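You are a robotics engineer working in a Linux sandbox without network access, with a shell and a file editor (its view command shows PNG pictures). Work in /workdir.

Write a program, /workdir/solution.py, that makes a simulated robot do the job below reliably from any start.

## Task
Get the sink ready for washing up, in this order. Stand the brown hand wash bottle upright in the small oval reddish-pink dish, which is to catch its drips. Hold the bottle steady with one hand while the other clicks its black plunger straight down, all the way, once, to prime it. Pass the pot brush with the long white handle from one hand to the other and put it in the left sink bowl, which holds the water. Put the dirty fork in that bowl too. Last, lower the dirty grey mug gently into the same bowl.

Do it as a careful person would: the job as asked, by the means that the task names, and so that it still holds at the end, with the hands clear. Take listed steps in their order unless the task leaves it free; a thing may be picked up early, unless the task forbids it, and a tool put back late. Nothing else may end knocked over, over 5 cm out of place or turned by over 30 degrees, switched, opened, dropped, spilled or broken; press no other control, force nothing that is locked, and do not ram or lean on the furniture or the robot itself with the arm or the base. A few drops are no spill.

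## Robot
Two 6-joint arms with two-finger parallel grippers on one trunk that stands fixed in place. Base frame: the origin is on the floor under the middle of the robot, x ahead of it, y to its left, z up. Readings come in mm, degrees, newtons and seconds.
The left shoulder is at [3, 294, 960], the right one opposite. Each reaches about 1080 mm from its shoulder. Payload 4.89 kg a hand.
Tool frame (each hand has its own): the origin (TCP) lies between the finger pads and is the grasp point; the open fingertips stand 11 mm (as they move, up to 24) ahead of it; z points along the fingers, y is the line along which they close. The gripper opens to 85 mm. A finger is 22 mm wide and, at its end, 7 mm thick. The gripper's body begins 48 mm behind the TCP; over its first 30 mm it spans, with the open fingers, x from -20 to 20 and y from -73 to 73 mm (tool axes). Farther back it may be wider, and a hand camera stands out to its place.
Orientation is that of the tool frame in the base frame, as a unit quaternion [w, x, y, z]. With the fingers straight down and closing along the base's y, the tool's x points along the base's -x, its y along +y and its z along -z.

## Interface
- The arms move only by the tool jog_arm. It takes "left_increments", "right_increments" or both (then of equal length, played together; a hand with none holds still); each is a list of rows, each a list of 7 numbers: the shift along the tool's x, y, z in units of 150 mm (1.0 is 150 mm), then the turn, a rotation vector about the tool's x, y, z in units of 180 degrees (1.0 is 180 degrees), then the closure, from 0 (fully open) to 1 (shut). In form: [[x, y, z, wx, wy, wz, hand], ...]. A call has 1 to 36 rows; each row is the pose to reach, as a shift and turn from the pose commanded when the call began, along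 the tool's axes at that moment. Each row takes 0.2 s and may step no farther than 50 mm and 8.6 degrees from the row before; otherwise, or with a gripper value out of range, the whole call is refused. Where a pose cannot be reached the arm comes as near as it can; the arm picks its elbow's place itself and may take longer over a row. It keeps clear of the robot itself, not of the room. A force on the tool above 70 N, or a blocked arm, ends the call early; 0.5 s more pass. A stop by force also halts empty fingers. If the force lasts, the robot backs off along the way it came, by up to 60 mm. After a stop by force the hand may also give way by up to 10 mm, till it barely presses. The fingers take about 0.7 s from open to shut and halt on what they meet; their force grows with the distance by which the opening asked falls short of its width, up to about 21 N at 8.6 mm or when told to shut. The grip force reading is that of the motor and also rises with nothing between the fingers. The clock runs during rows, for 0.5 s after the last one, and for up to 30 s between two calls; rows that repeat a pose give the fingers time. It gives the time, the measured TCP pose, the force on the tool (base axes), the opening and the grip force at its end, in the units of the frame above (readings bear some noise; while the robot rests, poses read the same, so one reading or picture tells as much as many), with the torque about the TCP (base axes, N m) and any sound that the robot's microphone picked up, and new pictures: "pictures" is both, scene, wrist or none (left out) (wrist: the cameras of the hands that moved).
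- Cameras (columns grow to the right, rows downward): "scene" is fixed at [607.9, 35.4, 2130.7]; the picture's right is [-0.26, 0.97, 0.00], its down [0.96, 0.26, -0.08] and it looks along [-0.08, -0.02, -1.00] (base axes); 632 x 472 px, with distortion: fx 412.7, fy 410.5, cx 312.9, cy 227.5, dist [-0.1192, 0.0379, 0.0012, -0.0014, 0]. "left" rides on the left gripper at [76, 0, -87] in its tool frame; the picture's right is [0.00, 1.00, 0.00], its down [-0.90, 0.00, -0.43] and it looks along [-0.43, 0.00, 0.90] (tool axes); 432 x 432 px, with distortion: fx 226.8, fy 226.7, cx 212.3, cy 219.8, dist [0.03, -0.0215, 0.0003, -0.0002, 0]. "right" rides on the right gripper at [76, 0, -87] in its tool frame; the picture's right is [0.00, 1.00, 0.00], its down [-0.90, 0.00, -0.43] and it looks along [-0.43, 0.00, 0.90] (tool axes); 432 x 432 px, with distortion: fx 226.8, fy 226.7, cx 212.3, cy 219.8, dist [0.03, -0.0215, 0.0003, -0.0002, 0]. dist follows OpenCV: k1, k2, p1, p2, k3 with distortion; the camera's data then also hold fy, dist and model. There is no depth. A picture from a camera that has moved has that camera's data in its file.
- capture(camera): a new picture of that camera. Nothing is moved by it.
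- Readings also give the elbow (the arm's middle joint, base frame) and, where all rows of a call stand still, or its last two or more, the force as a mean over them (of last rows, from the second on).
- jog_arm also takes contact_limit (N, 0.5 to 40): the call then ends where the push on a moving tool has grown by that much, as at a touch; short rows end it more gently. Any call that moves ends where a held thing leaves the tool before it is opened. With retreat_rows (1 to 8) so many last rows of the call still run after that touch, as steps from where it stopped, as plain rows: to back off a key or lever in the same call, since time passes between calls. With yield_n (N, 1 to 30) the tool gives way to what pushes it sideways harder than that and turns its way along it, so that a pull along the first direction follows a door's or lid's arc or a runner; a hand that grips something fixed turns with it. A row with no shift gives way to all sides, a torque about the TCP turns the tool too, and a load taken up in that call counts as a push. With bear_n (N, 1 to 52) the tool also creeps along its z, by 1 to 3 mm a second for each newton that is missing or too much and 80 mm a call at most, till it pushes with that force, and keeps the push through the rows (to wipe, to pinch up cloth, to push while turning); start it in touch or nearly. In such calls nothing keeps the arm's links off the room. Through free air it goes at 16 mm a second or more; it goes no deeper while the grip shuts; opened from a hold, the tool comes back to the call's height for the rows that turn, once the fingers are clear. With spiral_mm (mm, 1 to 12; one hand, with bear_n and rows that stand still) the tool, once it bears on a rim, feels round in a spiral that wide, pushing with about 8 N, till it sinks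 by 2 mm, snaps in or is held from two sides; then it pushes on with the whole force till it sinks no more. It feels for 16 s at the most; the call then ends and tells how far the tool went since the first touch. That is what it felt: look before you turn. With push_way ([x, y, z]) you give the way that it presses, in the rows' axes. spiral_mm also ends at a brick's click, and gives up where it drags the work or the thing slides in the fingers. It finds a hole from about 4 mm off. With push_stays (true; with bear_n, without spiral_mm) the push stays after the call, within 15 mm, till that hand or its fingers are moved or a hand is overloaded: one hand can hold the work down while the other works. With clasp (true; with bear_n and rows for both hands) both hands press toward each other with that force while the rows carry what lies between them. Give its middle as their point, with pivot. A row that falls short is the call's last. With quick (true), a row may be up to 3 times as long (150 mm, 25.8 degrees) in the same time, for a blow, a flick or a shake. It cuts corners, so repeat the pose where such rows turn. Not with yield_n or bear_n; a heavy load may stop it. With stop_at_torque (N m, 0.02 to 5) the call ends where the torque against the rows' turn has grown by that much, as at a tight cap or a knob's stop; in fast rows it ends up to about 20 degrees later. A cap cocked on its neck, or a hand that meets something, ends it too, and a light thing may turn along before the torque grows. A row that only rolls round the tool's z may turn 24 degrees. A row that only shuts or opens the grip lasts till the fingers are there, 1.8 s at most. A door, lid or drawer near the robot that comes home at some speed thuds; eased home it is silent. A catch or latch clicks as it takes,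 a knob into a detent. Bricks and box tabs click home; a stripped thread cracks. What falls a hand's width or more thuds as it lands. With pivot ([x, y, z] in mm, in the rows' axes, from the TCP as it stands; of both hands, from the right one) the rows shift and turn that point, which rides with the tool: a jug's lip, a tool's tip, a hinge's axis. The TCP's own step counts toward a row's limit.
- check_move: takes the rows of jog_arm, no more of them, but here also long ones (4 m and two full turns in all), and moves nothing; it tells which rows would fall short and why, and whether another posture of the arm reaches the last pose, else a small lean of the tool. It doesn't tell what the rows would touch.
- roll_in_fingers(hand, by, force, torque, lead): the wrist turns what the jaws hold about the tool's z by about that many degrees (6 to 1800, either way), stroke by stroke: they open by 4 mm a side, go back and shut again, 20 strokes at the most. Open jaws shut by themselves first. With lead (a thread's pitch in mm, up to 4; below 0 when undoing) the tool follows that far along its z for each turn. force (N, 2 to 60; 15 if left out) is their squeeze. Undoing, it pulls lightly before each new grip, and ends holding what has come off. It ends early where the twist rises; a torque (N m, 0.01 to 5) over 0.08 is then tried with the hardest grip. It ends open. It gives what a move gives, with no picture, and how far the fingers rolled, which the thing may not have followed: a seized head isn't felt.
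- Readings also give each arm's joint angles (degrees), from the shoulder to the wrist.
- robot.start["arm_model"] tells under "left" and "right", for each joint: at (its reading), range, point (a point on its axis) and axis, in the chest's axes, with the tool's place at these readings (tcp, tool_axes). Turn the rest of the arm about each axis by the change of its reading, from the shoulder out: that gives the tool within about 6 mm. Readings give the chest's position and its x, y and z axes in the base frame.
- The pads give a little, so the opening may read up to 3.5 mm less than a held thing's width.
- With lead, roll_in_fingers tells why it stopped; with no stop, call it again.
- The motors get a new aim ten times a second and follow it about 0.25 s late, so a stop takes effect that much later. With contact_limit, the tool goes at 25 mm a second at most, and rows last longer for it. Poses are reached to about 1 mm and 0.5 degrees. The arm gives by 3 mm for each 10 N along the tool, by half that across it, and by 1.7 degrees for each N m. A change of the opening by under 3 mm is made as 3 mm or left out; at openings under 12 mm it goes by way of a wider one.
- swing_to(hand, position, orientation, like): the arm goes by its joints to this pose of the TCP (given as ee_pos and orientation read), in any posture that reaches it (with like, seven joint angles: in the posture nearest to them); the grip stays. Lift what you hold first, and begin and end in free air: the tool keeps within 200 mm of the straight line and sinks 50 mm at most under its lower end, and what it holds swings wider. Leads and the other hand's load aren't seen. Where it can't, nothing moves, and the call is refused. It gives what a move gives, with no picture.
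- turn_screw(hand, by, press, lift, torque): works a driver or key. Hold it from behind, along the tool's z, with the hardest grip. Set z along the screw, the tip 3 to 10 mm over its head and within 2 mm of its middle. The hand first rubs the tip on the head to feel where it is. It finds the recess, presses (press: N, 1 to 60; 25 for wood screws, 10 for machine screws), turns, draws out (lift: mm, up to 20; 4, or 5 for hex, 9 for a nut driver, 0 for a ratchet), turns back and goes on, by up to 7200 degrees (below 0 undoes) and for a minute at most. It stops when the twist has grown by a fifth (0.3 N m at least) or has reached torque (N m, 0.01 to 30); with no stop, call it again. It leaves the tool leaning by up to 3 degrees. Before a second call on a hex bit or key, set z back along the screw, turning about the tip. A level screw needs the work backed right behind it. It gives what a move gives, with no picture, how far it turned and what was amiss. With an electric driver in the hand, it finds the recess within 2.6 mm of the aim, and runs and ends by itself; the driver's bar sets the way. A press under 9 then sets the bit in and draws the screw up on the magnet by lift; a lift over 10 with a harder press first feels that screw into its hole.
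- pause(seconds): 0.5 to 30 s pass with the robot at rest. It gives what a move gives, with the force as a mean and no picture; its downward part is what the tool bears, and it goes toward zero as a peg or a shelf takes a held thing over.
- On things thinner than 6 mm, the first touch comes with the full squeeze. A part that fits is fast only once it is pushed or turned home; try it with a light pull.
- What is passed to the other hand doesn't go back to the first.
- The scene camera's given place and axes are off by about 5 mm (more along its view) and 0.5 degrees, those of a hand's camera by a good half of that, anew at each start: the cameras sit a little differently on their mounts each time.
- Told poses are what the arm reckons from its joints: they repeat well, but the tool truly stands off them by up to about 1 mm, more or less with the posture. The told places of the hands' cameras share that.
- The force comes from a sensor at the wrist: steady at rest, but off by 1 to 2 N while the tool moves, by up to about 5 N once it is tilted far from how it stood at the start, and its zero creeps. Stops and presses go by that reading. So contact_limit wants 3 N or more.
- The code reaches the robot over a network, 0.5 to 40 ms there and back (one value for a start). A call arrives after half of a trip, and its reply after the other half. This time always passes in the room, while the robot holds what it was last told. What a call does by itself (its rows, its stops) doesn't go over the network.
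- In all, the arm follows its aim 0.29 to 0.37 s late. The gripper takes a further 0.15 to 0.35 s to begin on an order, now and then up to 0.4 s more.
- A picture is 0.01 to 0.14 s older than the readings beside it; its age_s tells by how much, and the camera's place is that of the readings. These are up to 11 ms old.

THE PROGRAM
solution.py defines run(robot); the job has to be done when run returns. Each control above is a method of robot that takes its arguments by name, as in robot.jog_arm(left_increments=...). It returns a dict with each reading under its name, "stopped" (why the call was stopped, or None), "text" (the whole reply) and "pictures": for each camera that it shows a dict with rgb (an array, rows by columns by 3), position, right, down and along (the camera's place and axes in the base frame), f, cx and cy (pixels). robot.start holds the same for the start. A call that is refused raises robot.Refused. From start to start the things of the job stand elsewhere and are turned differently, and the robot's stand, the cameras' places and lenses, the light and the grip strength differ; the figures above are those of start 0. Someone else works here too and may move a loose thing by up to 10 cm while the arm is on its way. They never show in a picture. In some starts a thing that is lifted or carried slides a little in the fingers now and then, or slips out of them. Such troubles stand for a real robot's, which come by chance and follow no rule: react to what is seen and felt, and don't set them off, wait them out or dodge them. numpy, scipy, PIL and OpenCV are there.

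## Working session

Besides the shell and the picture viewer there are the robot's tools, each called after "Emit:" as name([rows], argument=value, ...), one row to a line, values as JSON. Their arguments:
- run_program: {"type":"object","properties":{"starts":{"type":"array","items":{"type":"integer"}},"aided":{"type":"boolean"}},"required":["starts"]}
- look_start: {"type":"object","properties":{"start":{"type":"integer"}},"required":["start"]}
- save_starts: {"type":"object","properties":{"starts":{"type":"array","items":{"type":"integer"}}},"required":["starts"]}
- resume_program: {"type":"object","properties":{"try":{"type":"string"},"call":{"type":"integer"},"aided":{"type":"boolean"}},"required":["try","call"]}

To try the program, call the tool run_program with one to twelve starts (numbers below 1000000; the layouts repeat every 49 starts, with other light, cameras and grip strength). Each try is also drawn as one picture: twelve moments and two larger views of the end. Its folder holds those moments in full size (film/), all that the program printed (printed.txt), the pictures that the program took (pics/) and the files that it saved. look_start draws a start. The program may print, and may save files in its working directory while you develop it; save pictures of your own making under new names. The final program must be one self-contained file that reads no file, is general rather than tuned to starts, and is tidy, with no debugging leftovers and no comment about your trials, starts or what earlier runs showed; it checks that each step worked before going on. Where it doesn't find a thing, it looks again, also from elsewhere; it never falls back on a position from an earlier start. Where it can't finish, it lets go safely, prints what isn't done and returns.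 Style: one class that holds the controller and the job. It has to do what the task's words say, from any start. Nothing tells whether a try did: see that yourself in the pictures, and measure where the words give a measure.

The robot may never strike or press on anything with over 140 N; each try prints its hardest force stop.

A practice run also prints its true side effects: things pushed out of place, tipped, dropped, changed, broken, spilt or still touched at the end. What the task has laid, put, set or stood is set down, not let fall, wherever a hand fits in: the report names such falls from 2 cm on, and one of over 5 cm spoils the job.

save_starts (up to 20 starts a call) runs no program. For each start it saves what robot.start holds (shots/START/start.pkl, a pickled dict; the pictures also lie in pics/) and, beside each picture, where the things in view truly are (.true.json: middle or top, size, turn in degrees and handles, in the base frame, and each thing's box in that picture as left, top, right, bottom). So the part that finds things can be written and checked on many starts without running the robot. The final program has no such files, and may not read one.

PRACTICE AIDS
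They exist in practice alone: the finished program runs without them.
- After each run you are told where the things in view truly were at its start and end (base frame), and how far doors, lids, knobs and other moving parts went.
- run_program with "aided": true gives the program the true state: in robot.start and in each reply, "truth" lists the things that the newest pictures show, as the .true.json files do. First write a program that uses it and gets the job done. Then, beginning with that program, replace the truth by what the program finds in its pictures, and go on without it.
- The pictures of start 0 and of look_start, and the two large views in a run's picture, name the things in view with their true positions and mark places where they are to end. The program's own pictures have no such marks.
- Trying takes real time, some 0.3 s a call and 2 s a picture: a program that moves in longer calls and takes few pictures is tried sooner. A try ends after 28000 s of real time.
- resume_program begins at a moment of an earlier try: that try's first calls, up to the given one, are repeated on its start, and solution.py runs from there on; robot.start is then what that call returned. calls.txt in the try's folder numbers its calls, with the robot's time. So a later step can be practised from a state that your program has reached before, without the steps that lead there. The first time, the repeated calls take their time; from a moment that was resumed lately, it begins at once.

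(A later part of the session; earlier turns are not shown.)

Emit:
run_program(starts=[22,23,24,25,26,27,28,29,30,31,32,33], aided=true)

```text
start 22: the program ran to its end; ended at 369 s after 139 calls; force stops 0; side effects: none; picture: runs/014_start22/film.png
truly, at the start (base frame, mm): hand wash bottle middle [901.0, 83.0, 1007.0], turned 161.0 degrees; trinket dish middle [374.0, 193.0, 919.0], turned -58.0 degrees; black hand wash pump middle [902.0, 85.0, 1122.0], slid to -0.0 (shut 0.0, open 12.0); pot brush middle [639.0, -572.0, 770.0], turned 12.0 degrees; left sink bowl top [638.0, -95.0, 751.0], turned -90.0 degrees; dirty fork middle [345.0, -486.0, 921.0], turned -112.0 degrees; dirty mug middle [365.0, 597.0, 957.0], turned 10.0 degrees
truly, at the end (base frame, mm): hand wash bottle middle [375.0, 198.0, 1007.0], turned 152.0 degrees; trinket dish middle [374.0, 193.0, 919.0], turned -58.0 degrees; black hand wash pump middle [376.0, 200.0, 1122.0], slid to -0.0 (shut 0.0, open 12.0); pot brush middle [649.0, -51.0, 804.0], turned 48.0 degrees; left sink bowl top [638.0, -95.0, 751.0], turned -90.0 degrees; dirty mug middle [560.0, -170.0, 798.0], turned 119.0 degrees; vinegar jug cap middle [526.0, -919.0, 1219.0], turned -89.0 degrees; big plastic cup middle [376.0, -928.0, 1052.0], turned -45.0 degrees; big plastic cup middle [376.0, -928.0, 1032.0], turned -113.0 degrees; big plastic cup middle [376.0, -928.0, 1012.0], turned -90.0 degrees; cleaning vinegar jug middle [522.0, -941.0, 1067.0], turned -89.0 degrees; pull-down spray head middle [680.0, -453.0, 1108.0], slid to -0.0 (shut 0.0, open 60.0)
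truly, parts that move: black hand wash pump slides from 0 (shut) to 12 (open) mm: -0 at the start, -0 to 12 on the way, -0 at the end; pull-down spray head slides from 0 (shut) to 60 (open) mm: -0 at the start, -0 to -0 on the way, -0 at the end; utensil drawer slides from 0 (shut) to 400 (open) mm: 0 at the start, 0 to 0 on the way, 0 at the end; grey hand soap pump slides from 0 (shut) to 12 (open) mm: -0 at the start, -0 to -0 on the way, -0 at the end; tap spout turns from 0 (shut) to -75 (open) degrees: 0 at the start, 0 to 0 on the way, 0 at the end; tap lever turns from 0 (shut) to 40 (open) degrees: 0 at the start, 0 to 0 on the way, 0 at the end; tap heat collar turns from 0 (shut) to 60 (open) degrees: 0 at the start, 0 to 0 on the way, 0 at the end; soap dispenser pump slides from 0 (shut) to 14 (open) mm: -0 at the start, -0 to -0 on the way, -0 at the end
calls 139 t 369.5 real 853 cpu 60

start 23: the program ran to its end; ended at 383 s after 146 calls; force stops 0; side effects: none; picture: runs/014_start23/film.png
truly, at the start (base frame, mm): hand wash bottle middle [861.0, 17.0, 1007.0], turned -99.0 degrees; trinket dish middle [340.0, 218.0, 919.0], turned 96.0 degrees; black hand wash pump middle [859.0, 17.0, 1122.0], slid to -0.0 (shut 0.0, open 12.0); pot brush middle [589.0, -622.0, 770.0], turned 12.0 degrees; left sink bowl top [588.0, -145.0, 751.0], turned -90.0 degrees; dirty fork middle [301.0, -474.0, 921.0], turned 84.0 degrees; dirty mug middle [317.0, 524.0, 957.0], turned 138.0 degrees; cutlery holder middle [664.0, 155.0, 995.0], turned -90.0 degrees
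truly, at the end (base frame, mm): hand wash bottle middle [340.0, 219.0, 1007.0], turned -64.0 degrees; trinket dish middle [340.0, 218.0, 919.0], turned 96.0 degrees; black hand wash pump middle [338.0, 218.0, 1122.0], slid to -0.0 (shut 0.0, open 12.0); pot brush middle [601.0, -101.0, 804.0], turned 47.0 degrees; left sink bowl top [588.0, -145.0, 751.0], turned -90.0 degrees; dirty mug middle [533.0, -239.0, 798.0], turned -17.0 degrees; pull-down spray head middle [630.0, -503.0, 1108.0], slid to -0.0 (shut 0.0, open 60.0); tap spout middle [746.0, -398.0, 1314.0], turned to 0.0 degrees (shut 0.0, open -75.0)
truly, parts that move: black hand wash pump slides from 0 (shut) to 12 (open) mm: -0 at the start, -0 to 12 on the way, -0 at the end; pull-down spray head slides from 0 (shut) to 60 (open) mm: -0 at the start, -0 to -0 on the way, -0 at the end; tap spout turns from 0 (shut) to -75 (open) degrees: 0 at the start, 0 to 0 on the way, 0 at the end; utensil drawer slides from 0 (shut) to 400 (open) mm: 0 at the start, 0 to 0 on the way, 0 at the end; grey hand soap pump slides from 0 (shut) to 12 (open) mm: -0 at the start, -0 to -0 on the way, -0 at the end; tap heat collar turns from 0 (shut) to 60 (open) degrees: 0 at the start, 0 to 0 on the way, 0 at the end; tap lever turns from 0 (shut) to 40 (open) degrees: 0 at the start, 0 to 0 on the way, 0 at the end; soap dispenser pump slides from 0 (shut) to 14 (open) mm: -0 at the start, -0 to -0 on the way, -0 at the end
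SUM #98 spot fork right ok match 12.1 1.3s K[-270.4 -300.2   84.1] moved 30.2 0 err [ 0.3 -0.5  0. ] -0 tilt 0
calls 146 t 382.9 real 928 cpu 66

start 24: the program ran to its end; ended at 378 s after 136 calls; force stops 0; side effects: none; picture: runs/014_start24/film.png
truly, at the start (base frame, mm): hand wash bottle middle [911.0, 69.0, 1007.0], turned -23.0 degrees; trinket dish middle [397.0, 299.0, 919.0], turned 31.0 degrees; black hand wash pump middle [910.0, 66.0, 1122.0], slid to -0.0 (shut 0.0, open 12.0); pot brush middle [639.0, -572.0, 770.0], turned 12.0 degrees; left sink bowl top [638.0, -95.0, 751.0], turned -90.0 degrees; dirty fork middle [350.0, -350.0, 921.0], turned -90.0 degrees; dirty mug middle [389.0, 475.0, 957.0], turned -162.0 degrees
truly, at the end (base frame, mm): hand wash bottle middle [395.0, 293.0, 1007.0], turned 28.0 degrees; trinket dish middle [397.0, 299.0, 919.0], turned 31.0 degrees; black hand wash pump middle [397.0, 291.0, 1122.0], slid to -0.0 (shut 0.0, open 12.0); pot brush middle [652.0, -48.0, 804.0], turned 49.0 degrees; left sink bowl top [638.0, -95.0, 751.0], turned -90.0 degrees; dirty mug middle [589.0, -192.0, 798.0], turned -17.0 degrees; vinegar jug cap middle [526.0, -919.0, 1219.0], turned -89.0 degrees; big plastic cup middle [376.0, -928.0, 1052.0], turned -45.0 degrees; big plastic cup middle [376.0, -928.0, 1032.0], turned -113.0 degrees; big plastic cup middle [376.0, -928.0, 1012.0], turned -90.0 degrees; cleaning vinegar jug middle [522.0, -941.0, 1067.0], turned -89.0 degrees; pull-down spray head middle [680.0, -453.0, 1108.0], slid to -0.0 (shut 0.0, open 60.0)
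truly, parts that move: black hand wash pump slides from 0 (shut) to 12 (open) mm: -0 at the start, -0 to 12 on the way, -0 at the end; pull-down spray head slides from 0 (shut) to 60 (open) mm: -0 at the start, -0 to -0 on the way, -0 at the end; utensil drawer slides from 0 (shut) to 400 (open) mm: 0 at the start, 0 to 0 on the way, 0 at the end; grey hand soap pump slides from 0 (shut) to 12 (open) mm: -0 at the start, -0 to -0 on the way, -0 at the end; tap spout turns from 0 (shut) to -75 (open) degrees: 0 at the start, 0 to 0 on the way, 0 at the end; soap dispenser pump slides from 0 (shut) to 14 (open) mm: -0 at the start, -0 to -0 on the way, -0 at the end; tap heat collar turns from 0 (shut) to 60 (open) degrees: 0 at the start, 0 to 0 on the way, 0 at the end; tap lever turns from 0 (shut) to 40 (open) degrees: 0 at the start, 0 to 0 on the way, 0 at the end
calls 136 t 377.6 real 861 cpu 57

start 25: the program ran to its end; ended at 397 s after 146 calls; force stops 0; side effects: none; picture: runs/014_start25/film.png
truly, at the start (base frame, mm): hand wash bottle middle [954.0, 159.0, 1007.0], turned 14.0 degrees; trinket dish middle [427.0, 320.0, 919.0], turned -112.0 degrees; black hand wash pump middle [955.0, 156.0, 1122.0], slid to -0.0 (shut 0.0, open 12.0); pot brush middle [689.0, -522.0, 770.0], turned 12.0 degrees; left sink bowl top [688.0, -45.0, 751.0], turned -90.0 degrees; dirty fork middle [415.0, -229.0, 921.0], turned -85.0 degrees; dirty mug middle [437.0, 525.0, 957.0], turned -100.0 degrees
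truly, at the end (base frame, mm): hand wash bottle middle [425.0, 319.0, 1007.0], turned 63.0 degrees; trinket dish middle [427.0, 320.0, 919.0], turned -112.0 degrees; black hand wash pump middle [427.0, 318.0, 1122.0], slid to -0.0 (shut 0.0, open 12.0); pot brush middle [684.0, 5.0, 804.0], turned 33.0 degrees; left sink bowl top [688.0, -45.0, 751.0], turned -90.0 degrees; dirty mug middle [634.0, -140.0, 798.0], turned -149.0 degrees; big plastic cup middle [426.0, -878.0, 1052.0], turned -45.0 degrees; big plastic cup middle [426.0, -878.0, 1032.0], turned -113.0 degrees; big plastic cup middle [426.0, -878.0, 1012.0], turned -90.0 degrees; cleaning vinegar jug middle [572.0, -891.0, 1067.0], turned -89.0 degrees
truly, parts that move: black hand wash pump slides from 0 (shut) to 12 (open) mm: -0 at the start, -0 to 12 on the way, -0 at the end; utensil drawer slides from 0 (shut) to 400 (open) mm: 0 at the start, 0 to 0 on the way, 0 at the end; grey hand soap pump slides from 0 (shut) to 12 (open) mm: -0 at the start, -0 to -0 on the way, -0 at the end; tap spout turns from 0 (shut) to -75 (open) degrees: 0 at the start, 0 to 0 on the way, 0 at the end; pull-down spray head slides from 0 (shut) to 60 (open) mm: -0 at the start, -0 to -0 on the way, -0 at the end; soap dispenser pump slides from 0 (shut) to 14 (open) mm: -0 at the start, -0 to -0 on the way, -0 at the end; tap lever turns from 0 (shut) to 40 (open) degrees: 0 at the start, 0 to 0 on the way, 0 at the end; tap heat collar turns from 0 (shut) to 60 (open) degrees: 0 at the start, 0 to 0 on the way, 0 at the end
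SUM #22 spot bottle right ok match 11.2 0.3s K[272.  213.9  15.3] moved 9.9 0 err [10.7  5.7  0. ] 1 tilt 0
SUM #119 spot mug left ok match 13.8 0.5s K[-252.   534.5  -84.9] moved 52.6 15 err [2.1 1.3 0. ] 13 tilt 0
calls 146 t 396.7 real 920 cpu 67

start 26: the program ran to its end; ended at 371 s after 139 calls; force stops 0; side effects: none; picture: runs/014_start26/film.png
truly, at the start (base frame, mm): hand wash bottle middle [945.0, 96.0, 1007.0], turned 5.0 degrees; trinket dish middle [437.0, 273.0, 919.0], turned 39.0 degrees; black hand wash pump middle [945.0, 93.0, 1122.0], slid to -0.0 (shut 0.0, open 12.0); pot brush middle [689.0, -572.0, 770.0], turned 12.0 degrees; left sink bowl top [688.0, -95.0, 751.0], turned -90.0 degrees; dirty fork middle [394.0, -493.0, 921.0], turned 106.0 degrees; dirty mug middle [478.0, 653.0, 957.0], turned 28.0 degrees
truly, at the end (base frame, mm): hand wash bottle middle [436.0, 281.0, 1007.0], turned 33.0 degrees; trinket dish middle [437.0, 273.0, 919.0], turned 38.0 degrees; black hand wash pump middle [437.0, 279.0, 1122.0], slid to -0.0 (shut 0.0, open 12.0); pot brush middle [704.0, -46.0, 804.0], turned 34.0 degrees; left sink bowl top [688.0, -95.0, 751.0], turned -90.0 degrees; dirty mug middle [638.0, -181.0, 798.0], turned 14.0 degrees; vinegar jug cap middle [576.0, -919.0, 1219.0], turned -89.0 degrees; big plastic cup middle [426.0, -928.0, 1052.0], turned -45.0 degrees; big plastic cup middle [426.0, -928.0, 1032.0], turned -113.0 degrees; big plastic cup middle [426.0, -928.0, 1012.0], turned -90.0 degrees; cleaning vinegar jug middle [572.0, -941.0, 1067.0], turned -89.0 degrees
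truly, parts that move: black hand wash pump slides from 0 (shut) to 12 (open) mm: -0 at the start, -0 to 12 on the way, -0 at the end; utensil drawer slides from 0 (shut) to 400 (open) mm: 0 at the start, 0 to 0 on the way, 0 at the end; grey hand soap pump slides from 0 (shut) to 12 (open) mm: -0 at the start, -0 to -0 on the way, -0 at the end; pull-down spray head slides from 0 (shut) to 60 (open) mm: -0 at the start, -0 to -0 on the way, -0 at the end; tap spout turns from 0 (shut) to -75 (open) degrees: 0 at the start, 0 to 0 on the way, 0 at the end; soap dispenser pump slides from 0 (shut) to 14 (open) mm: -0 at the start, -0 to -0 on the way, -0 at the end; tap lever turns from 0 (shut) to 40 (open) degrees: 0 at the start, 0 to 0 on the way, 0 at the end; tap heat collar turns from 0 (shut) to 60 (open) degrees: 0 at the start, 0 to 0 on the way, 0 at the end
SUM #133 spot brush left NO match 1.8 1.1s K[18.7 46.8 33. ] err [ 0.3 -0.   2. ] -1 tilt 10
calls 139 t 371.1 real 908 cpu 61

start 27: the program ran to its end; ended at 379 s after 145 calls; force stops 0; side effects: none; picture: runs/014_start27/film.png
truly, at the start (base frame, mm): hand wash bottle middle [954.0, 29.0, 1007.0], turned 48.0 degrees; trinket dish middle [444.0, 205.0, 919.0], turned 20.0 degrees; black hand wash pump middle [956.0, 27.0, 1122.0], slid to -0.0 (shut 0.0, open 12.0); pot brush middle [689.0, -622.0, 770.0], turned 12.0 degrees; left sink bowl top [688.0, -145.0, 751.0], turned -90.0 degrees; dirty fork middle [392.0, -491.0, 921.0], turned -68.0 degrees; dirty mug middle [413.0, 391.0, 957.0], turned 84.0 degrees
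truly, at the end (base frame, mm): hand wash bottle middle [442.0, 211.0, 1007.0], turned 42.0 degrees; trinket dish middle [444.0, 205.0, 919.0], turned 20.0 degrees; black hand wash pump middle [443.0, 209.0, 1122.0], slid to -0.0 (shut 0.0, open 12.0); pot brush middle [679.0, -89.0, 804.0], turned 34.0 degrees; left sink bowl top [688.0, -145.0, 751.0], turned -90.0 degrees; dirty mug middle [636.0, -234.0, 798.0], turned -18.0 degrees; big plastic cup middle [426.0, -978.0, 1052.0], turned -45.0 degrees; big plastic cup middle [426.0, -978.0, 1032.0], turned -113.0 degrees; big plastic cup middle [426.0, -978.0, 1012.0], turned -90.0 degrees
truly, parts that move: black hand wash pump slides from 0 (shut) to 12 (open) mm: -0 at the start, -0 to 12 on the way, -0 at the end; utensil drawer slides from 0 (shut) to 400 (open) mm: 0 at the start, 0 to 0 on the way, 0 at the end; grey hand soap pump slides from 0 (shut) to 12 (open) mm: -0 at the start, -0 to -0 on the way, -0 at the end; pull-down spray head slides from 0 (shut) to 60 (open) mm: -0 at the start, -0 to -0 on the way, -0 at the end; tap spout turns from 0 (shut) to -75 (open) degrees: 0 at the start, 0 to 0 on the way, 0 at the end; soap dispenser pump slides from 0 (shut) to 14 (open) mm: -0 at the start, -0 to -0 on the way, -0 at the end; tap lever turns from 0 (shut) to 40 (open) degrees: 0 at the start, 0 to 0 on the way, 0 at the end; tap heat collar turns from 0 (shut) to 60 (open) degrees: 0 at the start, 0 to 0 on the way, 0 at the end
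SUM #118 spot mug left ok match 10.2 0.4s K[-232.8  565.    79.3] moved 66.7 4 err [-0.5 -0.2  0. ] -4 tilt 0
calls 145 t 378.8 real 841 cpu 61

start 28: the program ran to its end; ended at 372 s after 139 calls; force stops 0; side effects: none; picture: runs/014_start28/film.png
truly, at the start (base frame, mm): hand wash bottle middle [917.0, 118.0, 1007.0], turned 167.0 degrees; trinket dish middle [389.0, 498.0, 919.0], turned 156.0 degrees; black hand wash pump middle [918.0, 120.0, 1122.0], slid to -0.0 (shut 0.0, open 12.0); pot brush middle [639.0, -522.0, 770.0], turned 12.0 degrees; left sink bowl top [638.0, -45.0, 751.0], turned -90.0 degrees; dirty fork middle [339.0, -464.0, 921.0], turned -101.0 degrees; dirty mug middle [361.0, 689.0, 957.0], turned 145.0 degrees
truly, at the end (base frame, mm): hand wash bottle middle [383.0, 501.0, 1007.0], turned -141.0 degrees; trinket dish middle [389.0, 498.0, 919.0], turned 156.0 degrees; black hand wash pump middle [382.0, 502.0, 1122.0], slid to -0.0 (shut 0.0, open 12.0); pot brush middle [650.0, 1.0, 804.0], turned 48.0 degrees; dirty mug middle [537.0, -125.0, 798.0], turned -32.0 degrees; vinegar jug cap middle [526.0, -869.0, 1219.0], turned -89.0 degrees; big plastic cup middle [376.0, -878.0, 1052.0], turned -45.0 degrees; big plastic cup middle [376.0, -878.0, 1032.0], turned -113.0 degrees; big plastic cup middle [376.0, -878.0, 1012.0], turned -90.0 degrees; cleaning vinegar jug middle [522.0, -891.0, 1067.0], turned -89.0 degrees
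truly, parts that move: black hand wash pump slides from 0 (shut) to 12 (open) mm: -0 at the start, -0 to 12 on the way, -0 at the end; grey hand soap pump slides from 0 (shut) to 12 (open) mm: -0 at the start, -0 to -0 on the way, -0 at the end; pull-down spray head slides from 0 (shut) to 60 (open) mm: -0 at the start, -0 to -0 on the way, -0 at the end; tap spout turns from 0 (shut) to -75 (open) degrees: 0 at the start, 0 to 0 on the way, 0 at the end; utensil drawer slides from 0 (shut) to 400 (open) mm: 0 at the start, 0 to 0 on the way, 0 at the end; soap dispenser pump slides from 0 (shut) to 14 (open) mm: -0 at the start, -0 to -0 on the way, -0 at the end; tap lever turns from 0 (shut) to 40 (open) degrees: 0 at the start, 0 to 0 on the way, 0 at the end; tap heat collar turns from 0 (shut) to 60 (open) degrees: 0 at the start, 0 to 0 on the way, 0 at the end
calls 139 t 371.9 real 788 cpu 59

start 29: the program ran to its end; ended at 390 s after 141 calls; force stops 0; side effects: none; picture: runs/014_start29/film.png
truly, at the start (base frame, mm): hand wash bottle middle [922.0, 87.0, 1007.0], turned -75.0 degrees; trinket dish middle [394.0, 174.0, 919.0], turned 81.0 degrees; black hand wash pump middle [920.0, 86.0, 1122.0], slid to -0.0 (shut 0.0, open 12.0); pot brush middle [689.0, -572.0, 770.0], turned 12.0 degrees; left sink bowl top [688.0, -95.0, 751.0], turned -90.0 degrees; dirty fork middle [401.0, -220.0, 921.0], turned 93.0 degrees; dirty mug middle [426.0, 369.0, 957.0], turned -125.0 degrees
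truly, at the end (base frame, mm): hand wash bottle middle [394.0, 176.0, 1007.0], turned 40.0 degrees; trinket dish middle [394.0, 174.0, 919.0], turned 81.0 degrees; black hand wash pump middle [396.0, 175.0, 1122.0], slid to -0.0 (shut 0.0, open 12.0); pot brush middle [699.0, 22.0, 804.0], turned -28.0 degrees; left sink bowl top [688.0, -95.0, 751.0], turned -90.0 degrees; dirty mug middle [636.0, -178.0, 798.0], turned 2.0 degrees; big plastic cup middle [426.0, -928.0, 1052.0], turned -45.0 degrees; big plastic cup middle [426.0, -928.0, 1032.0], turned -113.0 degrees; big plastic cup middle [426.0, -928.0, 1012.0], turned -90.0 degrees; cleaning vinegar jug middle [572.0, -941.0, 1067.0], turned -89.0 degrees
truly, parts that move: black hand wash pump slides from 0 (shut) to 12 (open) mm: -0 at the start, -0 to 12 on the way, -0 at the end; utensil drawer slides from 0 (shut) to 400 (open) mm: 0 at the start, 0 to 0 on the way, 0 at the end; grey hand soap pump slides from 0 (shut) to 12 (open) mm: -0 at the start, -0 to -0 on the way, -0 at the end; pull-down spray head slides from 0 (shut) to 60 (open) mm: -0 at the start, -0 to -0 on the way, -0 at the end; tap spout turns from 0 (shut) to -75 (open) degrees: 0 at the start, 0 to 0 on the way, 0 at the end; tap lever turns from 0 (shut) to 40 (open) degrees: 0 at the start, 0 to 0 on the way, 0 at the end; tap heat collar turns from 0 (shut) to 60 (open) degrees: 0 at the start, 0 to 0 on the way, 0 at the end; soap dispenser pump slides from 0 (shut) to 14 (open) mm: -0 at the start, -0 to -0 on the way, -0 at the end
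calls 141 t 389.9 real 838 cpu 70

start 30: the program ran to its end; ended at 389 s after 140 calls; force stops 0; side effects: none; picture: runs/014_start30/film.png
truly, at the start (base frame, mm): hand wash bottle middle [876.0, 108.0, 1007.0], turned 8.0 degrees; trinket dish middle [382.0, 305.0, 919.0], turned -130.0 degrees; black hand wash pump middle [876.0, 105.0, 1122.0], slid to -0.0 (shut 0.0, open 12.0); pot brush middle [639.0, -572.0, 770.0], turned 12.0 degrees; left sink bowl top [638.0, -95.0, 751.0], turned -90.0 degrees; dirty fork middle [332.0, -454.0, 921.0], turned 104.0 degrees; dirty mug middle [453.0, 595.0, 957.0], turned -160.0 degrees; cutlery holder middle [714.0, 205.0, 995.0], turned -90.0 degrees
truly, at the end (base frame, mm): hand wash bottle middle [384.0, 304.0, 1007.0], turned 47.0 degrees; trinket dish middle [382.0, 305.0, 919.0], turned -130.0 degrees; black hand wash pump middle [386.0, 302.0, 1122.0], slid to -0.0 (shut 0.0, open 12.0); pot brush middle [652.0, -24.0, 804.0], turned 34.0 degrees; left sink bowl top [638.0, -95.0, 751.0], turned -90.0 degrees; dirty mug middle [564.0, -171.0, 798.0], turned 129.0 degrees; big plastic cup middle [376.0, -928.0, 1052.0], turned -45.0 degrees; big plastic cup middle [376.0, -928.0, 1032.0], turned -113.0 degrees; big plastic cup middle [376.0, -928.0, 1012.0], turned -90.0 degrees; cleaning vinegar jug middle [522.0, -941.0, 1067.0], turned -89.0 degrees; pull-down spray head middle [680.0, -453.0, 1108.0], slid to -0.0 (shut 0.0, open 60.0)
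truly, parts that move: black hand wash pump slides from 0 (shut) to 12 (open) mm: -0 at the start, -0 to 12 on the way, -0 at the end; pull-down spray head slides from 0 (shut) to 60 (open) mm: -0 at the start, -0 to -0 on the way, -0 at the end; utensil drawer slides from 0 (shut) to 400 (open) mm: 0 at the start, 0 to 0 on the way, 0 at the end; grey hand soap pump slides from 0 (shut) to 12 (open) mm: -0 at the start, -0 to -0 on the way, -0 at the end; tap spout turns from 0 (shut) to -75 (open) degrees: 0 at the start, 0 to 0 on the way, 0 at the end; soap dispenser pump slides from 0 (shut) to 14 (open) mm: -0 at the start, -0 to -0 on the way, -0 at the end; tap lever turns from 0 (shut) to 40 (open) degrees: 0 at the start, 0 to 0 on the way, 0 at the end; tap heat collar turns from 0 (shut) to 60 (open) degrees: 0 at the start, 0 to 0 on the way, 0 at the end
calls 140 t 389.0 real 835 cpu 61

start 31: the program ran to its end; ended at 375 s after 140 calls; force stops 0; side effects: none; picture: runs/014_start31/film.png
truly, at the start (base frame, mm): hand wash bottle middle [900.0, 18.0, 1007.0], turned -66.0 degrees; trinket dish middle [347.0, 220.0, 919.0], turned -86.0 degrees; black hand wash pump middle [898.0, 17.0, 1122.0], slid to -0.0 (shut 0.0, open 12.0); pot brush middle [639.0, -622.0, 770.0], turned 12.0 degrees; left sink bowl top [638.0, -145.0, 751.0], turned -90.0 degrees; dirty fork middle [324.0, -383.0, 921.0], turned -84.0 degrees; dirty mug middle [372.0, 581.0, 957.0], turned -172.0 degrees
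truly, at the end (base frame, mm): hand wash bottle middle [346.0, 224.0, 1007.0], turned -50.0 degrees; trinket dish middle [347.0, 220.0, 919.0], turned -86.0 degrees; black hand wash pump middle [344.0, 222.0, 1122.0], slid to -0.0 (shut 0.0, open 12.0); pot brush middle [655.0, -71.0, 804.0], turned 33.0 degrees; left sink bowl top [638.0, -145.0, 751.0], turned -90.0 degrees; dirty mug middle [587.0, -220.0, 798.0], turned -32.0 degrees; vinegar jug cap middle [526.0, -969.0, 1219.0], turned -89.0 degrees; pull-down spray head middle [680.0, -503.0, 1108.0], slid to -0.0 (shut 0.0, open 60.0); big plastic cup middle [376.0, -978.0, 1052.0], turned -45.0 degrees; big plastic cup middle [376.0, -978.0, 1032.0], turned -113.0 degrees; big plastic cup middle [376.0, -978.0, 1012.0], turned -90.0 degrees
truly, parts that move: black hand wash pump slides from 0 (shut) to 12 (open) mm: -0 at the start, -0 to 12 on the way, -0 at the end; pull-down spray head slides from 0 (shut) to 60 (open) mm: -0 at the start, -0 to -0 on the way, -0 at the end; utensil drawer slides from 0 (shut) to 400 (open) mm: 0 at the start, 0 to 0 on the way, 0 at the end; grey hand soap pump slides from 0 (shut) to 12 (open) mm: -0 at the start, -0 to -0 on the way, -0 at the end; tap spout turns from 0 (shut) to -75 (open) degrees: 0 at the start, 0 to 0 on the way, 0 at the end; tap heat collar turns from 0 (shut) to 60 (open) degrees: 0 at the start, 0 to 0 on the way, 0 at the end; tap lever turns from 0 (shut) to 40 (open) degrees: 0 at the start, 0 to 0 on the way, 0 at the end; soap dispenser pump slides from 0 (shut) to 14 (open) mm: -0 at the start, -0 to -0 on the way, -0 at the end
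calls 140 t 375.2 real 898 cpu 59

start 32: the program ran to its end; ended at 354 s after 138 calls; force stops 0; side effects: none; picture: runs/014_start32/film.png
truly, at the start (base frame, mm): hand wash bottle middle [865.0, 42.0, 1007.0], turned -9.0 degrees; trinket dish middle [355.0, 181.0, 919.0], turned 63.0 degrees; black hand wash pump middle [865.0, 39.0, 1122.0], slid to -0.0 (shut 0.0, open 12.0); pot brush middle [589.0, -622.0, 770.0], turned 12.0 degrees; left sink bowl top [588.0, -145.0, 751.0], turned -90.0 degrees; dirty fork middle [297.0, -326.0, 921.0], turned -77.0 degrees; dirty mug middle [308.0, 429.0, 957.0], turned -122.0 degrees; cutlery holder middle [664.0, 155.0, 995.0], turned -90.0 degrees
truly, at the end (base frame, mm): hand wash bottle middle [355.0, 185.0, 1007.0], turned 51.0 degrees; trinket dish middle [355.0, 181.0, 919.0], turned 63.0 degrees; black hand wash pump middle [357.0, 184.0, 1122.0], slid to -0.0 (shut 0.0, open 12.0); pot brush middle [603.0, -96.0, 804.0], turned 47.0 degrees; dirty mug middle [514.0, -215.0, 798.0], turned 119.0 degrees; pull-down spray head middle [630.0, -503.0, 1108.0], slid to -0.0 (shut 0.0, open 60.0); tap spout middle [746.0, -398.0, 1314.0], turned to 0.0 degrees (shut 0.0, open -75.0)
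truly, parts that move: black hand wash pump slides from 0 (shut) to 12 (open) mm: -0 at the start, -0 to 12 on the way, -0 at the end; pull-down spray head slides from 0 (shut) to 60 (open) mm: -0 at the start, -0 to -0 on the way, -0 at the end; tap spout turns from 0 (shut) to -75 (open) degrees: 0 at the start, 0 to 0 on the way, 0 at the end; utensil drawer slides from 0 (shut) to 400 (open) mm: 0 at the start, 0 to 0 on the way, 0 at the end; grey hand soap pump slides from 0 (shut) to 12 (open) mm: -0 at the start, -0 to -0 on the way, -0 at the end; soap dispenser pump slides from 0 (shut) to 14 (open) mm: -0 at the start, -0 to -0 on the way, -0 at the end; tap lever turns from 0 (shut) to 40 (open) degrees: 0 at the start, 0 to 0 on the way, 0 at the end; tap heat collar turns from 0 (shut) to 60 (open) degrees: 0 at the start, 0 to 0 on the way, 0 at the end
calls 138 t 353.6 real 861 cpu 58

start 33: the program ran to its end; ended at 372 s after 140 calls; force stops 0; side effects: none; picture: runs/014_start33/film.png
truly, at the start (base frame, mm): hand wash bottle middle [871.0, 42.0, 1007.0], turned -33.0 degrees; trinket dish middle [392.0, 204.0, 919.0], turned 63.0 degrees; black hand wash pump middle [870.0, 40.0, 1122.0], slid to -0.0 (shut 0.0, open 12.0); pot brush middle [639.0, -622.0, 770.0], turned 12.0 degrees; left sink bowl top [638.0, -145.0, 751.0], turned -90.0 degrees; dirty fork middle [356.0, -429.0, 921.0], turned -109.0 degrees; dirty mug middle [381.0, 486.0, 957.0], turned 141.0 degrees
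truly, at the end (base frame, mm): hand wash bottle middle [388.0, 207.0, 1007.0], turned -67.0 degrees; trinket dish middle [391.0, 205.0, 919.0], turned 63.0 degrees; black hand wash pump middle [385.0, 206.0, 1122.0], slid to -0.0 (shut 0.0, open 12.0); pot brush middle [648.0, -104.0, 804.0], turned 47.0 degrees; left sink bowl top [638.0, -145.0, 751.0], turned -90.0 degrees; dirty mug middle [537.0, -225.0, 798.0], turned -28.0 degrees; pull-down spray head middle [680.0, -503.0, 1108.0], slid to -0.0 (shut 0.0, open 60.0); big plastic cup middle [376.0, -978.0, 1052.0], turned -45.0 degrees; big plastic cup middle [376.0, -978.0, 1032.0], turned -113.0 degrees; big plastic cup middle [376.0, -978.0, 1012.0], turned -90.0 degrees
truly, parts that move: black hand wash pump slides from 0 (shut) to 12 (open) mm: -0 at the start, -0 to 12 on the way, -0 at the end; pull-down spray head slides from 0 (shut) to 60 (open) mm: -0 at the start, -0 to -0 on the way, -0 at the end; utensil drawer slides from 0 (shut) to 400 (open) mm: 0 at the start, 0 to 0 on the way, 0 at the end; grey hand soap pump slides from 0 (shut) to 12 (open) mm: -0 at the start, -0 to -0 on the way, -0 at the end; tap spout turns from 0 (shut) to -75 (open) degrees: 0 at the start, 0 to 0 on the way, 0 at the end; tap lever turns from 0 (shut) to 40 (open) degrees: 0 at the start, 0 to 0 on the way, 0 at the end; soap dispenser pump slides from 0 (shut) to 14 (open) mm: -0 at the start, -0 to -0 on the way, -0 at the end
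SUM #13 spot fork right NO match 3.2 2.6s K[-288.8 -297.6 -108.7] err [18.7 -1.2  0. ] 0 tilt 0
SUM #111 spot brush right NO match 1.7 0.8s K[11.7 38.9 46.6] err [-3.3  1.6  4. ] -0 tilt 10
calls 140 t 371.8 real 819 cpu 61
```

```bash
cd /workdir && cat build.sh && wc -l src/*.py dev.py && cat src/1_head.py
```

```text
#!/bin/sh
cd /workdir
cat src/1_head.py src/2_vision.py src/3_job.py > solution.py
[ "$1" = dev ] && cat dev.py >> solution.py
python3 -c "import ast;ast.parse(open('solution.py').read())" && wc -l solution.py
  344 src/1_head.py
  332 src/2_vision.py
  678 src/3_job.py
  103 dev.py
 1457 total
"""Get the sink ready for washing up.

The hand wash bottle is stood in the dish and primed, the pot brush is passed
from hand to hand into the left bowl, and the fork and the mug follow it.

Lengths are in mm and angles in degrees; a pose is a 4 x 4 matrix in the base
frame. The sink frame lies on the floor under the middle of the left bowl, with
x toward the wall and y to the left. It is found anew in the first pictures.
"""
import contextlib

import cv2
import numpy as np
from scipy.spatial.transform import Rotation

HANDS = ("left", "right")
OTHER = {"left": "right", "right": "left"}
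SIDE = {"left": 1.0, "right": -1.0}
OPEN = 85.0


# ---------------------------------------------------------------- geometry

def shift(x, y, z):
    """Translations; the arguments may be arrays."""
    offset = np.stack(np.broadcast_arrays(x, y, z), -1)
    pose = np.zeros(offset.shape[:-1] + (4, 4)) + np.eye(4)
    pose[..., :3, 3] = offset
    return pose


def turn(axis, degrees):
    """Rotations about "x", "y" or "z"; the angle may be an array."""
    angle = np.radians(degrees)
    i, j = {"x": (1, 2), "y": (2, 0), "z": (0, 1)}[axis]
    pose = np.zeros(np.shape(angle) + (4, 4)) + np.eye(4)
    pose[..., i, i] = pose[..., j, j] = np.cos(angle)
    pose[..., j, i] = np.sin(angle)
    pose[..., i, j] = -np.sin(angle)
    return pose


def pointing(heading, dip, roll=0.0):
    """Tool orientations: fingers toward `heading`, `dip` under the level."""
    return turn("z", heading) @ turn("y", np.add(dip, 90.0)) @ turn("z", roll)


def apply(pose, points):
    """Points (..., n, 3) carried by poses (..., 4, 4)."""
    return points @ np.swapaxes(pose[..., :3, :3], -1, -2) + pose[..., None, :3, 3]


def place_of(pose):
    return pose[..., :3, 3]


def heading_of(pose):
    return np.degrees(np.arctan2(pose[..., 1, 0], pose[..., 0, 0]))


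def flat(pose):
    """The x, y and heading of a pose."""
    return np.r_[place_of(pose)[:2], heading_of(pose)]


def tilt_of(pose):
    return np.degrees(np.arccos(np.clip(pose[..., 2, 2], -1, 1)))


def length(vectors):
    return np.sqrt(np.sum(np.square(vectors), -1))


def wrap(angle, period=360.0):
    return (angle + period / 2) % period - period / 2


def apart(a, b):
    """Distance and angle between poses."""
    trace = np.sum(a[..., :3, :3] * b[..., :3, :3], (-1, -2))
    return length(place_of(a) - place_of(b)), np.degrees(np.arccos(np.clip((trace - 1) / 2, -1, 1)))


def blend(a, b, shares):
    """Poses on the straight way from a to b."""
    shares = np.asarray(shares, float)[:, None]
    twist = Rotation.from_matrix(a[:3, :3].T @ b[:3, :3]).as_rotvec()
    poses = shift(*(place_of(a) + shares * (place_of(b) - place_of(a))).T)
    poses[:, :3, :3] = a[:3, :3] @ Rotation.from_rotvec(shares * twist).as_matrix()
    return poses


def paced(poses, pace, joints):
    """A fine chain of poses thinned to rows of at most `pace` mm that start and end softly and rush no joint."""
    distance, angle = apart(poses[:-1], poses[1:])
    swing = np.nan_to_num(np.abs(wrap(np.diff(joints, axis=0))).max(1))
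    done = np.r_[0, np.cumsum(np.max([distance / pace, angle / min(7.0, 2 + pace / 6), swing / 9], 0))]
    count = int(np.ceil(done[-1])) + (2 if pace > 15 else 1)
    speed = np.minimum(np.minimum(np.arange(count) + 1, count - np.arange(count)) / 3, 1) if pace > 15 else np.ones(count)
    marks = np.interp(np.cumsum(speed) / speed.sum() * done[-1], done, np.arange(len(poses)))
    below = np.minimum(marks.astype(int), len(poses) - 2)
    return np.concatenate([blend(poses[i], poses[i + 1], [mark - i]) for i, mark in zip(below, marks)])


def connect(start, goal, clear, draw):
    """Corners of a clear way between two states, by random trees grown from both ends, or None."""
    def advance(a, b):
        states = np.linspace(a, b, int(length(b - a) / 14) + 2)[1:]
        blocked = np.flatnonzero(~clear(states))
        return (b, True) if not len(blocked) else (states[blocked[0] - 2] if blocked[0] > 2 else None, False)

    def grow(tree, target):
        branch = min(tree, key=lambda chain: length(chain[-1] - target))
        state, arrived = advance(branch[-1], target)
        if state is not None:
            tree.append(branch + [state])
        return state, arrived

    if advance(start, goal)[1]:
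        return [start, goal]
    trees = [[start]], [[goal]]
    for count in range(400):
        state, _ = grow(trees[count % 2], draw(count))
        if state is not None and grow(trees[1 - count % 2], state)[1]:
            break
    else:
        return None
    way = trees[0][-1] + trees[1][-1][-2::-1]
    for share in (0.5, 0.3, 0.7, 0.5, 0.25, 0.5):
        dense = [p for a, b in zip(way, way[1:]) for p in (a, a + share * (b - a))] + [goal]
        way, i = [start], 0
        while i < len(dense) - 1:
            i = next(j for j in range(len(dense) - 1, i, -1) if j == i + 1 or advance(dense[i], dense[j])[1])
            way.append(dense[i])
    return way


def cheapest(cost, further_cost, batch=1):
    """Index and total of the best choice; `further_cost` of indices is only asked for while it can matter."""
    best, total = None, np.inf
    order = np.argsort(cost)
    for part in np.split(order, np.arange(batch, len(order), batch)):
        if cost[part[0]] >= total:
            break
        totals = cost[part] + further_cost(part)
        if totals.min() < total:
            best, total = part[np.argmin(totals)], totals.min()
    return best, total


def grid(*values):
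    """All combinations of the values, as flat arrays."""
    return [v.ravel().astype(float) for v in np.meshgrid(*values, indexing="ij")]


def beads(start, end, radius, count):
    """Spheres (x, y, z, radius) strung along a line."""
    return np.c_[np.linspace(start, end, count), np.full(count, radius)]


def ring(rx, ry, z, count):
    angle = np.arange(count) * 2 * np.pi / count
    return np.c_[rx * np.cos(angle), ry * np.sin(angle), np.full(count, float(z))]


def box_distance(points, boxes):
    """Signed distance to the nearest of the boxes (x0, x1, y0, y1, z0, z1)."""
    nearest = np.full(points.shape[:-1], np.inf, np.float32)
    x, y, z = np.moveaxis(points, -1, 0)
    for x0, x1, y0, y1, z0, z1 in boxes:
        dx, dy, dz = np.maximum(x0 - x, x - x1), np.maximum(y0 - y, y - y1), np.maximum(z0 - z, z - z1)
        outside = np.sqrt(np.maximum(dx, 0) ** 2 + np.maximum(dy, 0) ** 2 + np.maximum(dz, 0) ** 2)
        nearest = np.minimum(nearest, outside + np.minimum(np.maximum(np.maximum(dx, dy), dz), 0))
    return nearest


def sphere_distance(points, spheres):
    """Distance from points (..., n, 3) to the nearest of the spheres (..., m, 4)."""
    centres = spheres[..., :3]
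    square = (np.sum(points ** 2, -1)[..., None] + np.sum(centres ** 2, -1)[..., None, :]
              - 2 * points @ np.swapaxes(centres, -1, -2))
    return np.min(np.sqrt(np.maximum(square, 0)) - spheres[..., None, :, 3], -1)


def carried(pose, spheres):
    """Spheres (n, 4) carried by poses (..., 4, 4)."""
    centres = apply(pose, spheres[:, :3])
    return np.concatenate([centres, np.broadcast_to(spheres[:, 3:], centres.shape[:-1] + (1,))], -1)


# --------------------------------------------------------------- the robot

ARM_ROOT = np.array([60.0, 420.0, 960.0])  # of the left arm; the right one is its mirror image
UPPER_ARM, FOREARM, WRIST_LINK, TOOL_LENGTH = 425.0, 392.0, 100.0, 242.0
SHOULDER_OUT, ELBOW_OUT, WRIST_OUT = 138.0, 7.0, 134.0
JOINT_LOW = np.array([-150.0, -75.0, 8.0, -60.0, 16.0, -170.0])
JOINT_HIGH = np.array([150.0, 100.0, 158.0, 266.0, 164.0, 170.0])
JOINT_LEVER = np.array([9.0, 9.0, 7.0, 3.5, 3.5, 1.2])  # mm that a degree of each joint is worth
STAND = [(-220, 170, -540, 540, 0, 800), (-130, -55, -40, 40, 700, 1500), (-150, 50, -130, 130, 1430, 1640)]
CAMERA_MOUNT = shift(76.0, 0.0, -87.0) @ turn("y", -25.5) @ turn("z", 90.0)


def arm_frames(hand, joints):
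    """Tool poses and spheres round the links for joint angles (..., 6)."""
    q = np.radians(joints)[..., None]
    mirror = np.array([1.0, SIDE[hand], 1.0])
    east, north, up = np.eye(3)
    ahead = np.cos(q[..., 0, :]) * east - np.sin(q[..., 0, :]) * north
    aside = np.sin(q[..., 0, :]) * east + np.cos(q[..., 0, :]) * north

    def leaning(angle):
        return np.sin(angle) * ahead + np.cos(angle) * up

    upper, fore = leaning(q[..., 1, :]), leaning(q[..., 1, :] + q[..., 2, :])
    pitch = q[..., 1, :] + q[..., 2, :] - q[..., 3, :]
    link = leaning(pitch + np.pi / 2)
    z = leaning(pitch + np.pi) * np.sin(q[..., 4, :]) - aside * np.cos(q[..., 4, :])
    x = np.cross(z, link) * np.sin(q[..., 5, :]) - link * np.cos(q[..., 5, :])
    shoulder = ARM_ROOT - SHOULDER_OUT * aside
    elbow = ARM_ROOT - ELBOW_OUT * aside + UPPER_ARM * upper
    wrist1 = elbow + FOREARM * fore
    wrist2 = wrist1 - (WRIST_OUT - ELBOW_OUT) * aside
    wrist3 = wrist2 + WRIST_LINK * link
    balls = [(shoulder + d * aside, radius) for d, radius in ((130, 61), (50, 61), (-18, 78))]
    balls += [(shoulder + d * upper, 56) for d in (70, 140, 210, 280, 350)]
    balls += [(elbow - d * aside, 66) for d in (0, 70, 140)]
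    balls += [(elbow + d * fore, 48) for d in (75, 135, 195, 255, 315)]
    balls += [(wrist1 - d * aside, 60) for d in (-3, 42, 85)]
    balls += [(wrist2 + d * link, 56) for d in (-6, 50)]
    balls += [(wrist3 - 8 * z, 52), (wrist3 + 42 * z, 46), (wrist3 + 82 * z, 43)]
    centres = np.stack([centre for centre, _ in balls], -2) * mirror
    radii = np.broadcast_to(np.array([[r] for _, r in balls], float), centres.shape[:-1] + (1,))
    tool = shift(*np.moveaxis((wrist3 + TOOL_LENGTH * z) * mirror, -1, 0))
    tool[..., :3, :3] = np.stack([x * mirror, np.cross(z * mirror, x * mirror), z * mirror], -1)
    return tool, np.concatenate([centres, radii], -1)


def arm_joints(hand, tool):
    """Joint angles, elbow up and wrist unflipped, for tool poses; NaN where out of reach."""
    mirror = np.array([1.0, SIDE[hand], 1.0])
    x, z = tool[..., :3, 0] * mirror, tool[..., :3, 2] * mirror
    wrist = place_of(tool) * mirror - TOOL_LENGTH * z - ARM_ROOT
    with np.errstate(invalid="ignore"):
        swing = np.arctan2(wrist[..., 1], wrist[..., 0]) + np.arcsin(WRIST_OUT / length(wrist[..., :2]))
        ahead = np.stack([np.cos(swing), np.sin(swing), 0 * swing], -1)
        bend = np.arccos(np.clip(z[..., 0] * ahead[..., 1] - z[..., 1] * ahead[..., 0], -1, 1))
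        pitch = np.arctan2(np.sum(z * ahead, -1), z[..., 2])
        link = np.sin(pitch)[..., None] * [0.0, 0.0, 1.0] - np.cos(pitch)[..., None] * ahead
        out = np.sum((wrist - WRIST_LINK * link) * ahead, -1)
        high = wrist[..., 2] - WRIST_LINK * link[..., 2]
        elbow = np.arccos((out ** 2 + high ** 2 - UPPER_ARM ** 2 - FOREARM ** 2) / (2 * UPPER_ARM * FOREARM))
    lean = np.arctan2(out, high) - np.arctan2(FOREARM * np.sin(elbow), UPPER_ARM + FOREARM * np.cos(elbow))
    roll = np.arctan2(np.sum(x * np.cross(z, link), -1), -np.sum(x * link, -1))
    joints = np.degrees(np.stack([-swing, lean, elbow, lean + elbow + np.pi - pitch, bend, roll], -1))
    joints[..., 3] = wrap(joints[..., 3] - 103) + 103
    return joints


def posture_slack(joints):
    """Degrees to the nearest joint limit or singular posture; below 0 if beyond one."""
    lean, fore = np.radians(joints[..., 1]), np.radians(joints[..., 1] + joints[..., 2])
    reach = (UPPER_ARM * np.sin(lean) + FOREARM * np.sin(fore)
             + WRIST_LINK * np.cos(fore - np.radians(joints[..., 3])))
    slack = np.minimum(np.min(np.minimum(joints - JOINT_LOW, JOINT_HIGH - joints), -1), (reach - 90) / 4)
    return np.nan_to_num(slack, nan=-99.0)


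def fingertip(opening):
    """How far the fingertips stand ahead of the TCP."""
    return np.sqrt(57.0 ** 2 - (opening / 2 - 5.2) ** 2) - 32.6


def gripper_spheres(opening):
    """Spheres round the gripper and its camera, in the tool frame; the eight at the fingertips come first."""
    half, tip = opening / 2, fingertip(opening)
    knuckle = np.interp(opening, [0, 42, 85], [56, 61, 68]), np.interp(opening, [0, 42, 85], [-68, -77, -91])
    quarter = np.vstack([[(7, half + 4, tip - 4, 4.5), (5, half + 7, tip - 14, 7.5), (5, half + 7, tip - 27, 7.5),
                          (8, half + 10, tip - 46, 11)],
                         beads((6, half + 24, tip - 54), (6, knuckle[0] - 2, knuckle[1]), 11, 4)])
    fingers = (quarter[:, None] * [(1, 1, 1, 1), (1, -1, 1, 1), (-1, 1, 1, 1), (-1, -1, 1, 1)]).reshape(-1, 4)
    body = [(0, 16, -70, 23), (0, -16, -70, 23), (0, 28, -90, 23), (0, -28, -90, 23), (0, 0, -122, 41),
            (82, 0, -101, 23), (55, 0, -114, 14), (-44, 0, -96, 18), (-44, 0, -116, 18)]
    return np.vstack([fingers, body])


# ------------------------------------------------ the kitchen (sink frame)

COUNTER, DECK, WATER, BOWL_FLOOR, COUNTER_EDGE, WALL = 910.0, 913.0, 800.0, 750.0, -328.0, 315.0
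BOWLS = {"left": (-12.0, 0.0, 190.0, 190.0), "right": (-12.0, -390.0, 190.0, 177.0)}  # middle, half size
DRAIN = np.array([[5.0, 22.0, 755.0, 46.0]])  # a sphere round the plug of the left bowl
FURNITURE = [
    (WALL, 900, -3000, 3000, 0, 2600), (-2000, 900, 1330, 3000, 0, 2600),  # walls
    (-500, -320, -1250, -560, 0, 880),                                 # dishwasher door
    (-152, 290, 250, 595, 900, 1046), (55, 290, 252, 605, 900, 1110),  # dish rack
    (72, 304, 222, 578, 1120, 1138), (80, 296, 234, 566, 1100, 1120),  # baking pan
    (268, WALL, -325, -48, 900, 1182),                                 # cutting board
    (225, WALL, -620, -330, 900, 1085), (110, WALL, -900, -610, 900, 1180),  # sponges and brushes
    (-330, -10, -1150, -765, 900, 1235),                               # jug and cups
]
FITTINGS = np.vstack([
    beads((240, -187, 930), (240, -187, 1020), 30, 4), beads((240, -187, 1050), (238, -190, 1350), 20, 11),
    beads((230, -230, 990), (218, -256, 1078), 20, 4), beads((215, -203, 1153), (29, -329, 1154), 18, 9),
    beads((226, -200, 1385), (185, -236, 1445), 22, 3), beads((160, -258, 1463), (118, -293, 1463), 22, 3),
    beads((92, -315, 1445), (52, -349, 1385), 22, 3), beads((42, -358, 1350), (40, -358, 1052), 23, 12),  # tap
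    beads((272, 61, 935), (272, 61, 1025), 28, 4), beads((257, 92, 935), (257, 92, 1025), 28, 4),
    [(264, 76, 1050, 24), (263, 75, 1075, 16), (243, 65, 1080, 10)],  # the other soap bottle
])


def bowl_inset(points, bowl):
    """How far points lie inside the walls of a bowl, seen from above."""
    x, y, half_x, half_y = BOWLS[bowl]
    dx, dy = np.abs(points[..., 0] - x) - half_x + 65, np.abs(points[..., 1] - y) - half_y + 65
    return 65 - np.hypot(np.maximum(dx, 0), np.maximum(dy, 0)) - np.minimum(np.maximum(dx, dy), 0)


def kitchen_distance(points):
    """Signed distance to the counter, the sink and what stands round it."""
    x, y, z = np.moveaxis(points, -1, 0)
    top = np.where((x > -247) & (y > -610) & (y < 237), DECK, COUNTER)
    inset = np.maximum(bowl_inset(points, "left"), bowl_inset(points, "right")) - 0.04 * np.maximum(DECK - z, 0)
    free, above, deep = np.maximum(inset, COUNTER_EDGE - x), z - top, z - BOWL_FLOOR
    gap = np.hypot(np.maximum(free, 0), np.maximum(above, 0)) + np.minimum(np.maximum(free, above), 0)
    fillet = 28 - np.hypot(np.maximum(28 - inset, 0), np.maximum(28 - deep, 0))
    in_bowl = (inset > 0) & (above < 0)
    gap = np.where(in_bowl, np.minimum(gap, np.where(inset < 28, np.where(deep < 28, fillet, gap), deep)), gap)
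    return np.minimum(np.minimum(gap, box_distance(points, FURNITURE)), sphere_distance(points, FITTINGS))


# --------------------------------------------------------------- the things
# Upright things have their origin under their middle. The bottle's nozzle points along -y,
# the mug's handle, the fork's prongs and the brush's head along x.

COLLAR, PUMP_TOP, PUMP_STROKE, DISH_FLOOR, MUG_HEIGHT, MUG_WALL = 172.0, 218.0, 12.0, 4.0, 95.0, 37.0
MIDDLE = {"bottle": (0, 0, 130), "dish": (0, 0, 10), "brush": (0, 0, 0), "fork": (0, 0, 8), "mug": (0, 0, 60)}
BULK = {
    "bottle": np.vstack([beads((0, 0, 28), (0, 0, 128), 31, 5), beads((0, 0, 165), (0, 0, 207), 15, 3),
                         [(0, -26, 210, 10)]]),
    "dish": np.c_[np.vstack([ring(44, 30, 10, 10), [(0, 0, 8)]]), np.full(11, 12.0)],
    "brush": np.vstack([beads((-100, 0, 0), (50, 0, 0), 11, 9), beads((84, -13, 4), (84, 13, 4), 22, 2)]),
    "fork": np.vstack([beads((-90, 0, 8), (20, 0, 8), 8, 8), beads((42, 0, 13), (88, 0, 13), 13, 3)]),
    "mug": np.vstack([np.c_[ring(24, 24, z, 6), np.full(6, 18.0)] for z in (17, 47, 79)]
                     + [beads((56, 0, 35), (56, 0, 72), 15, 2)]),
}
```

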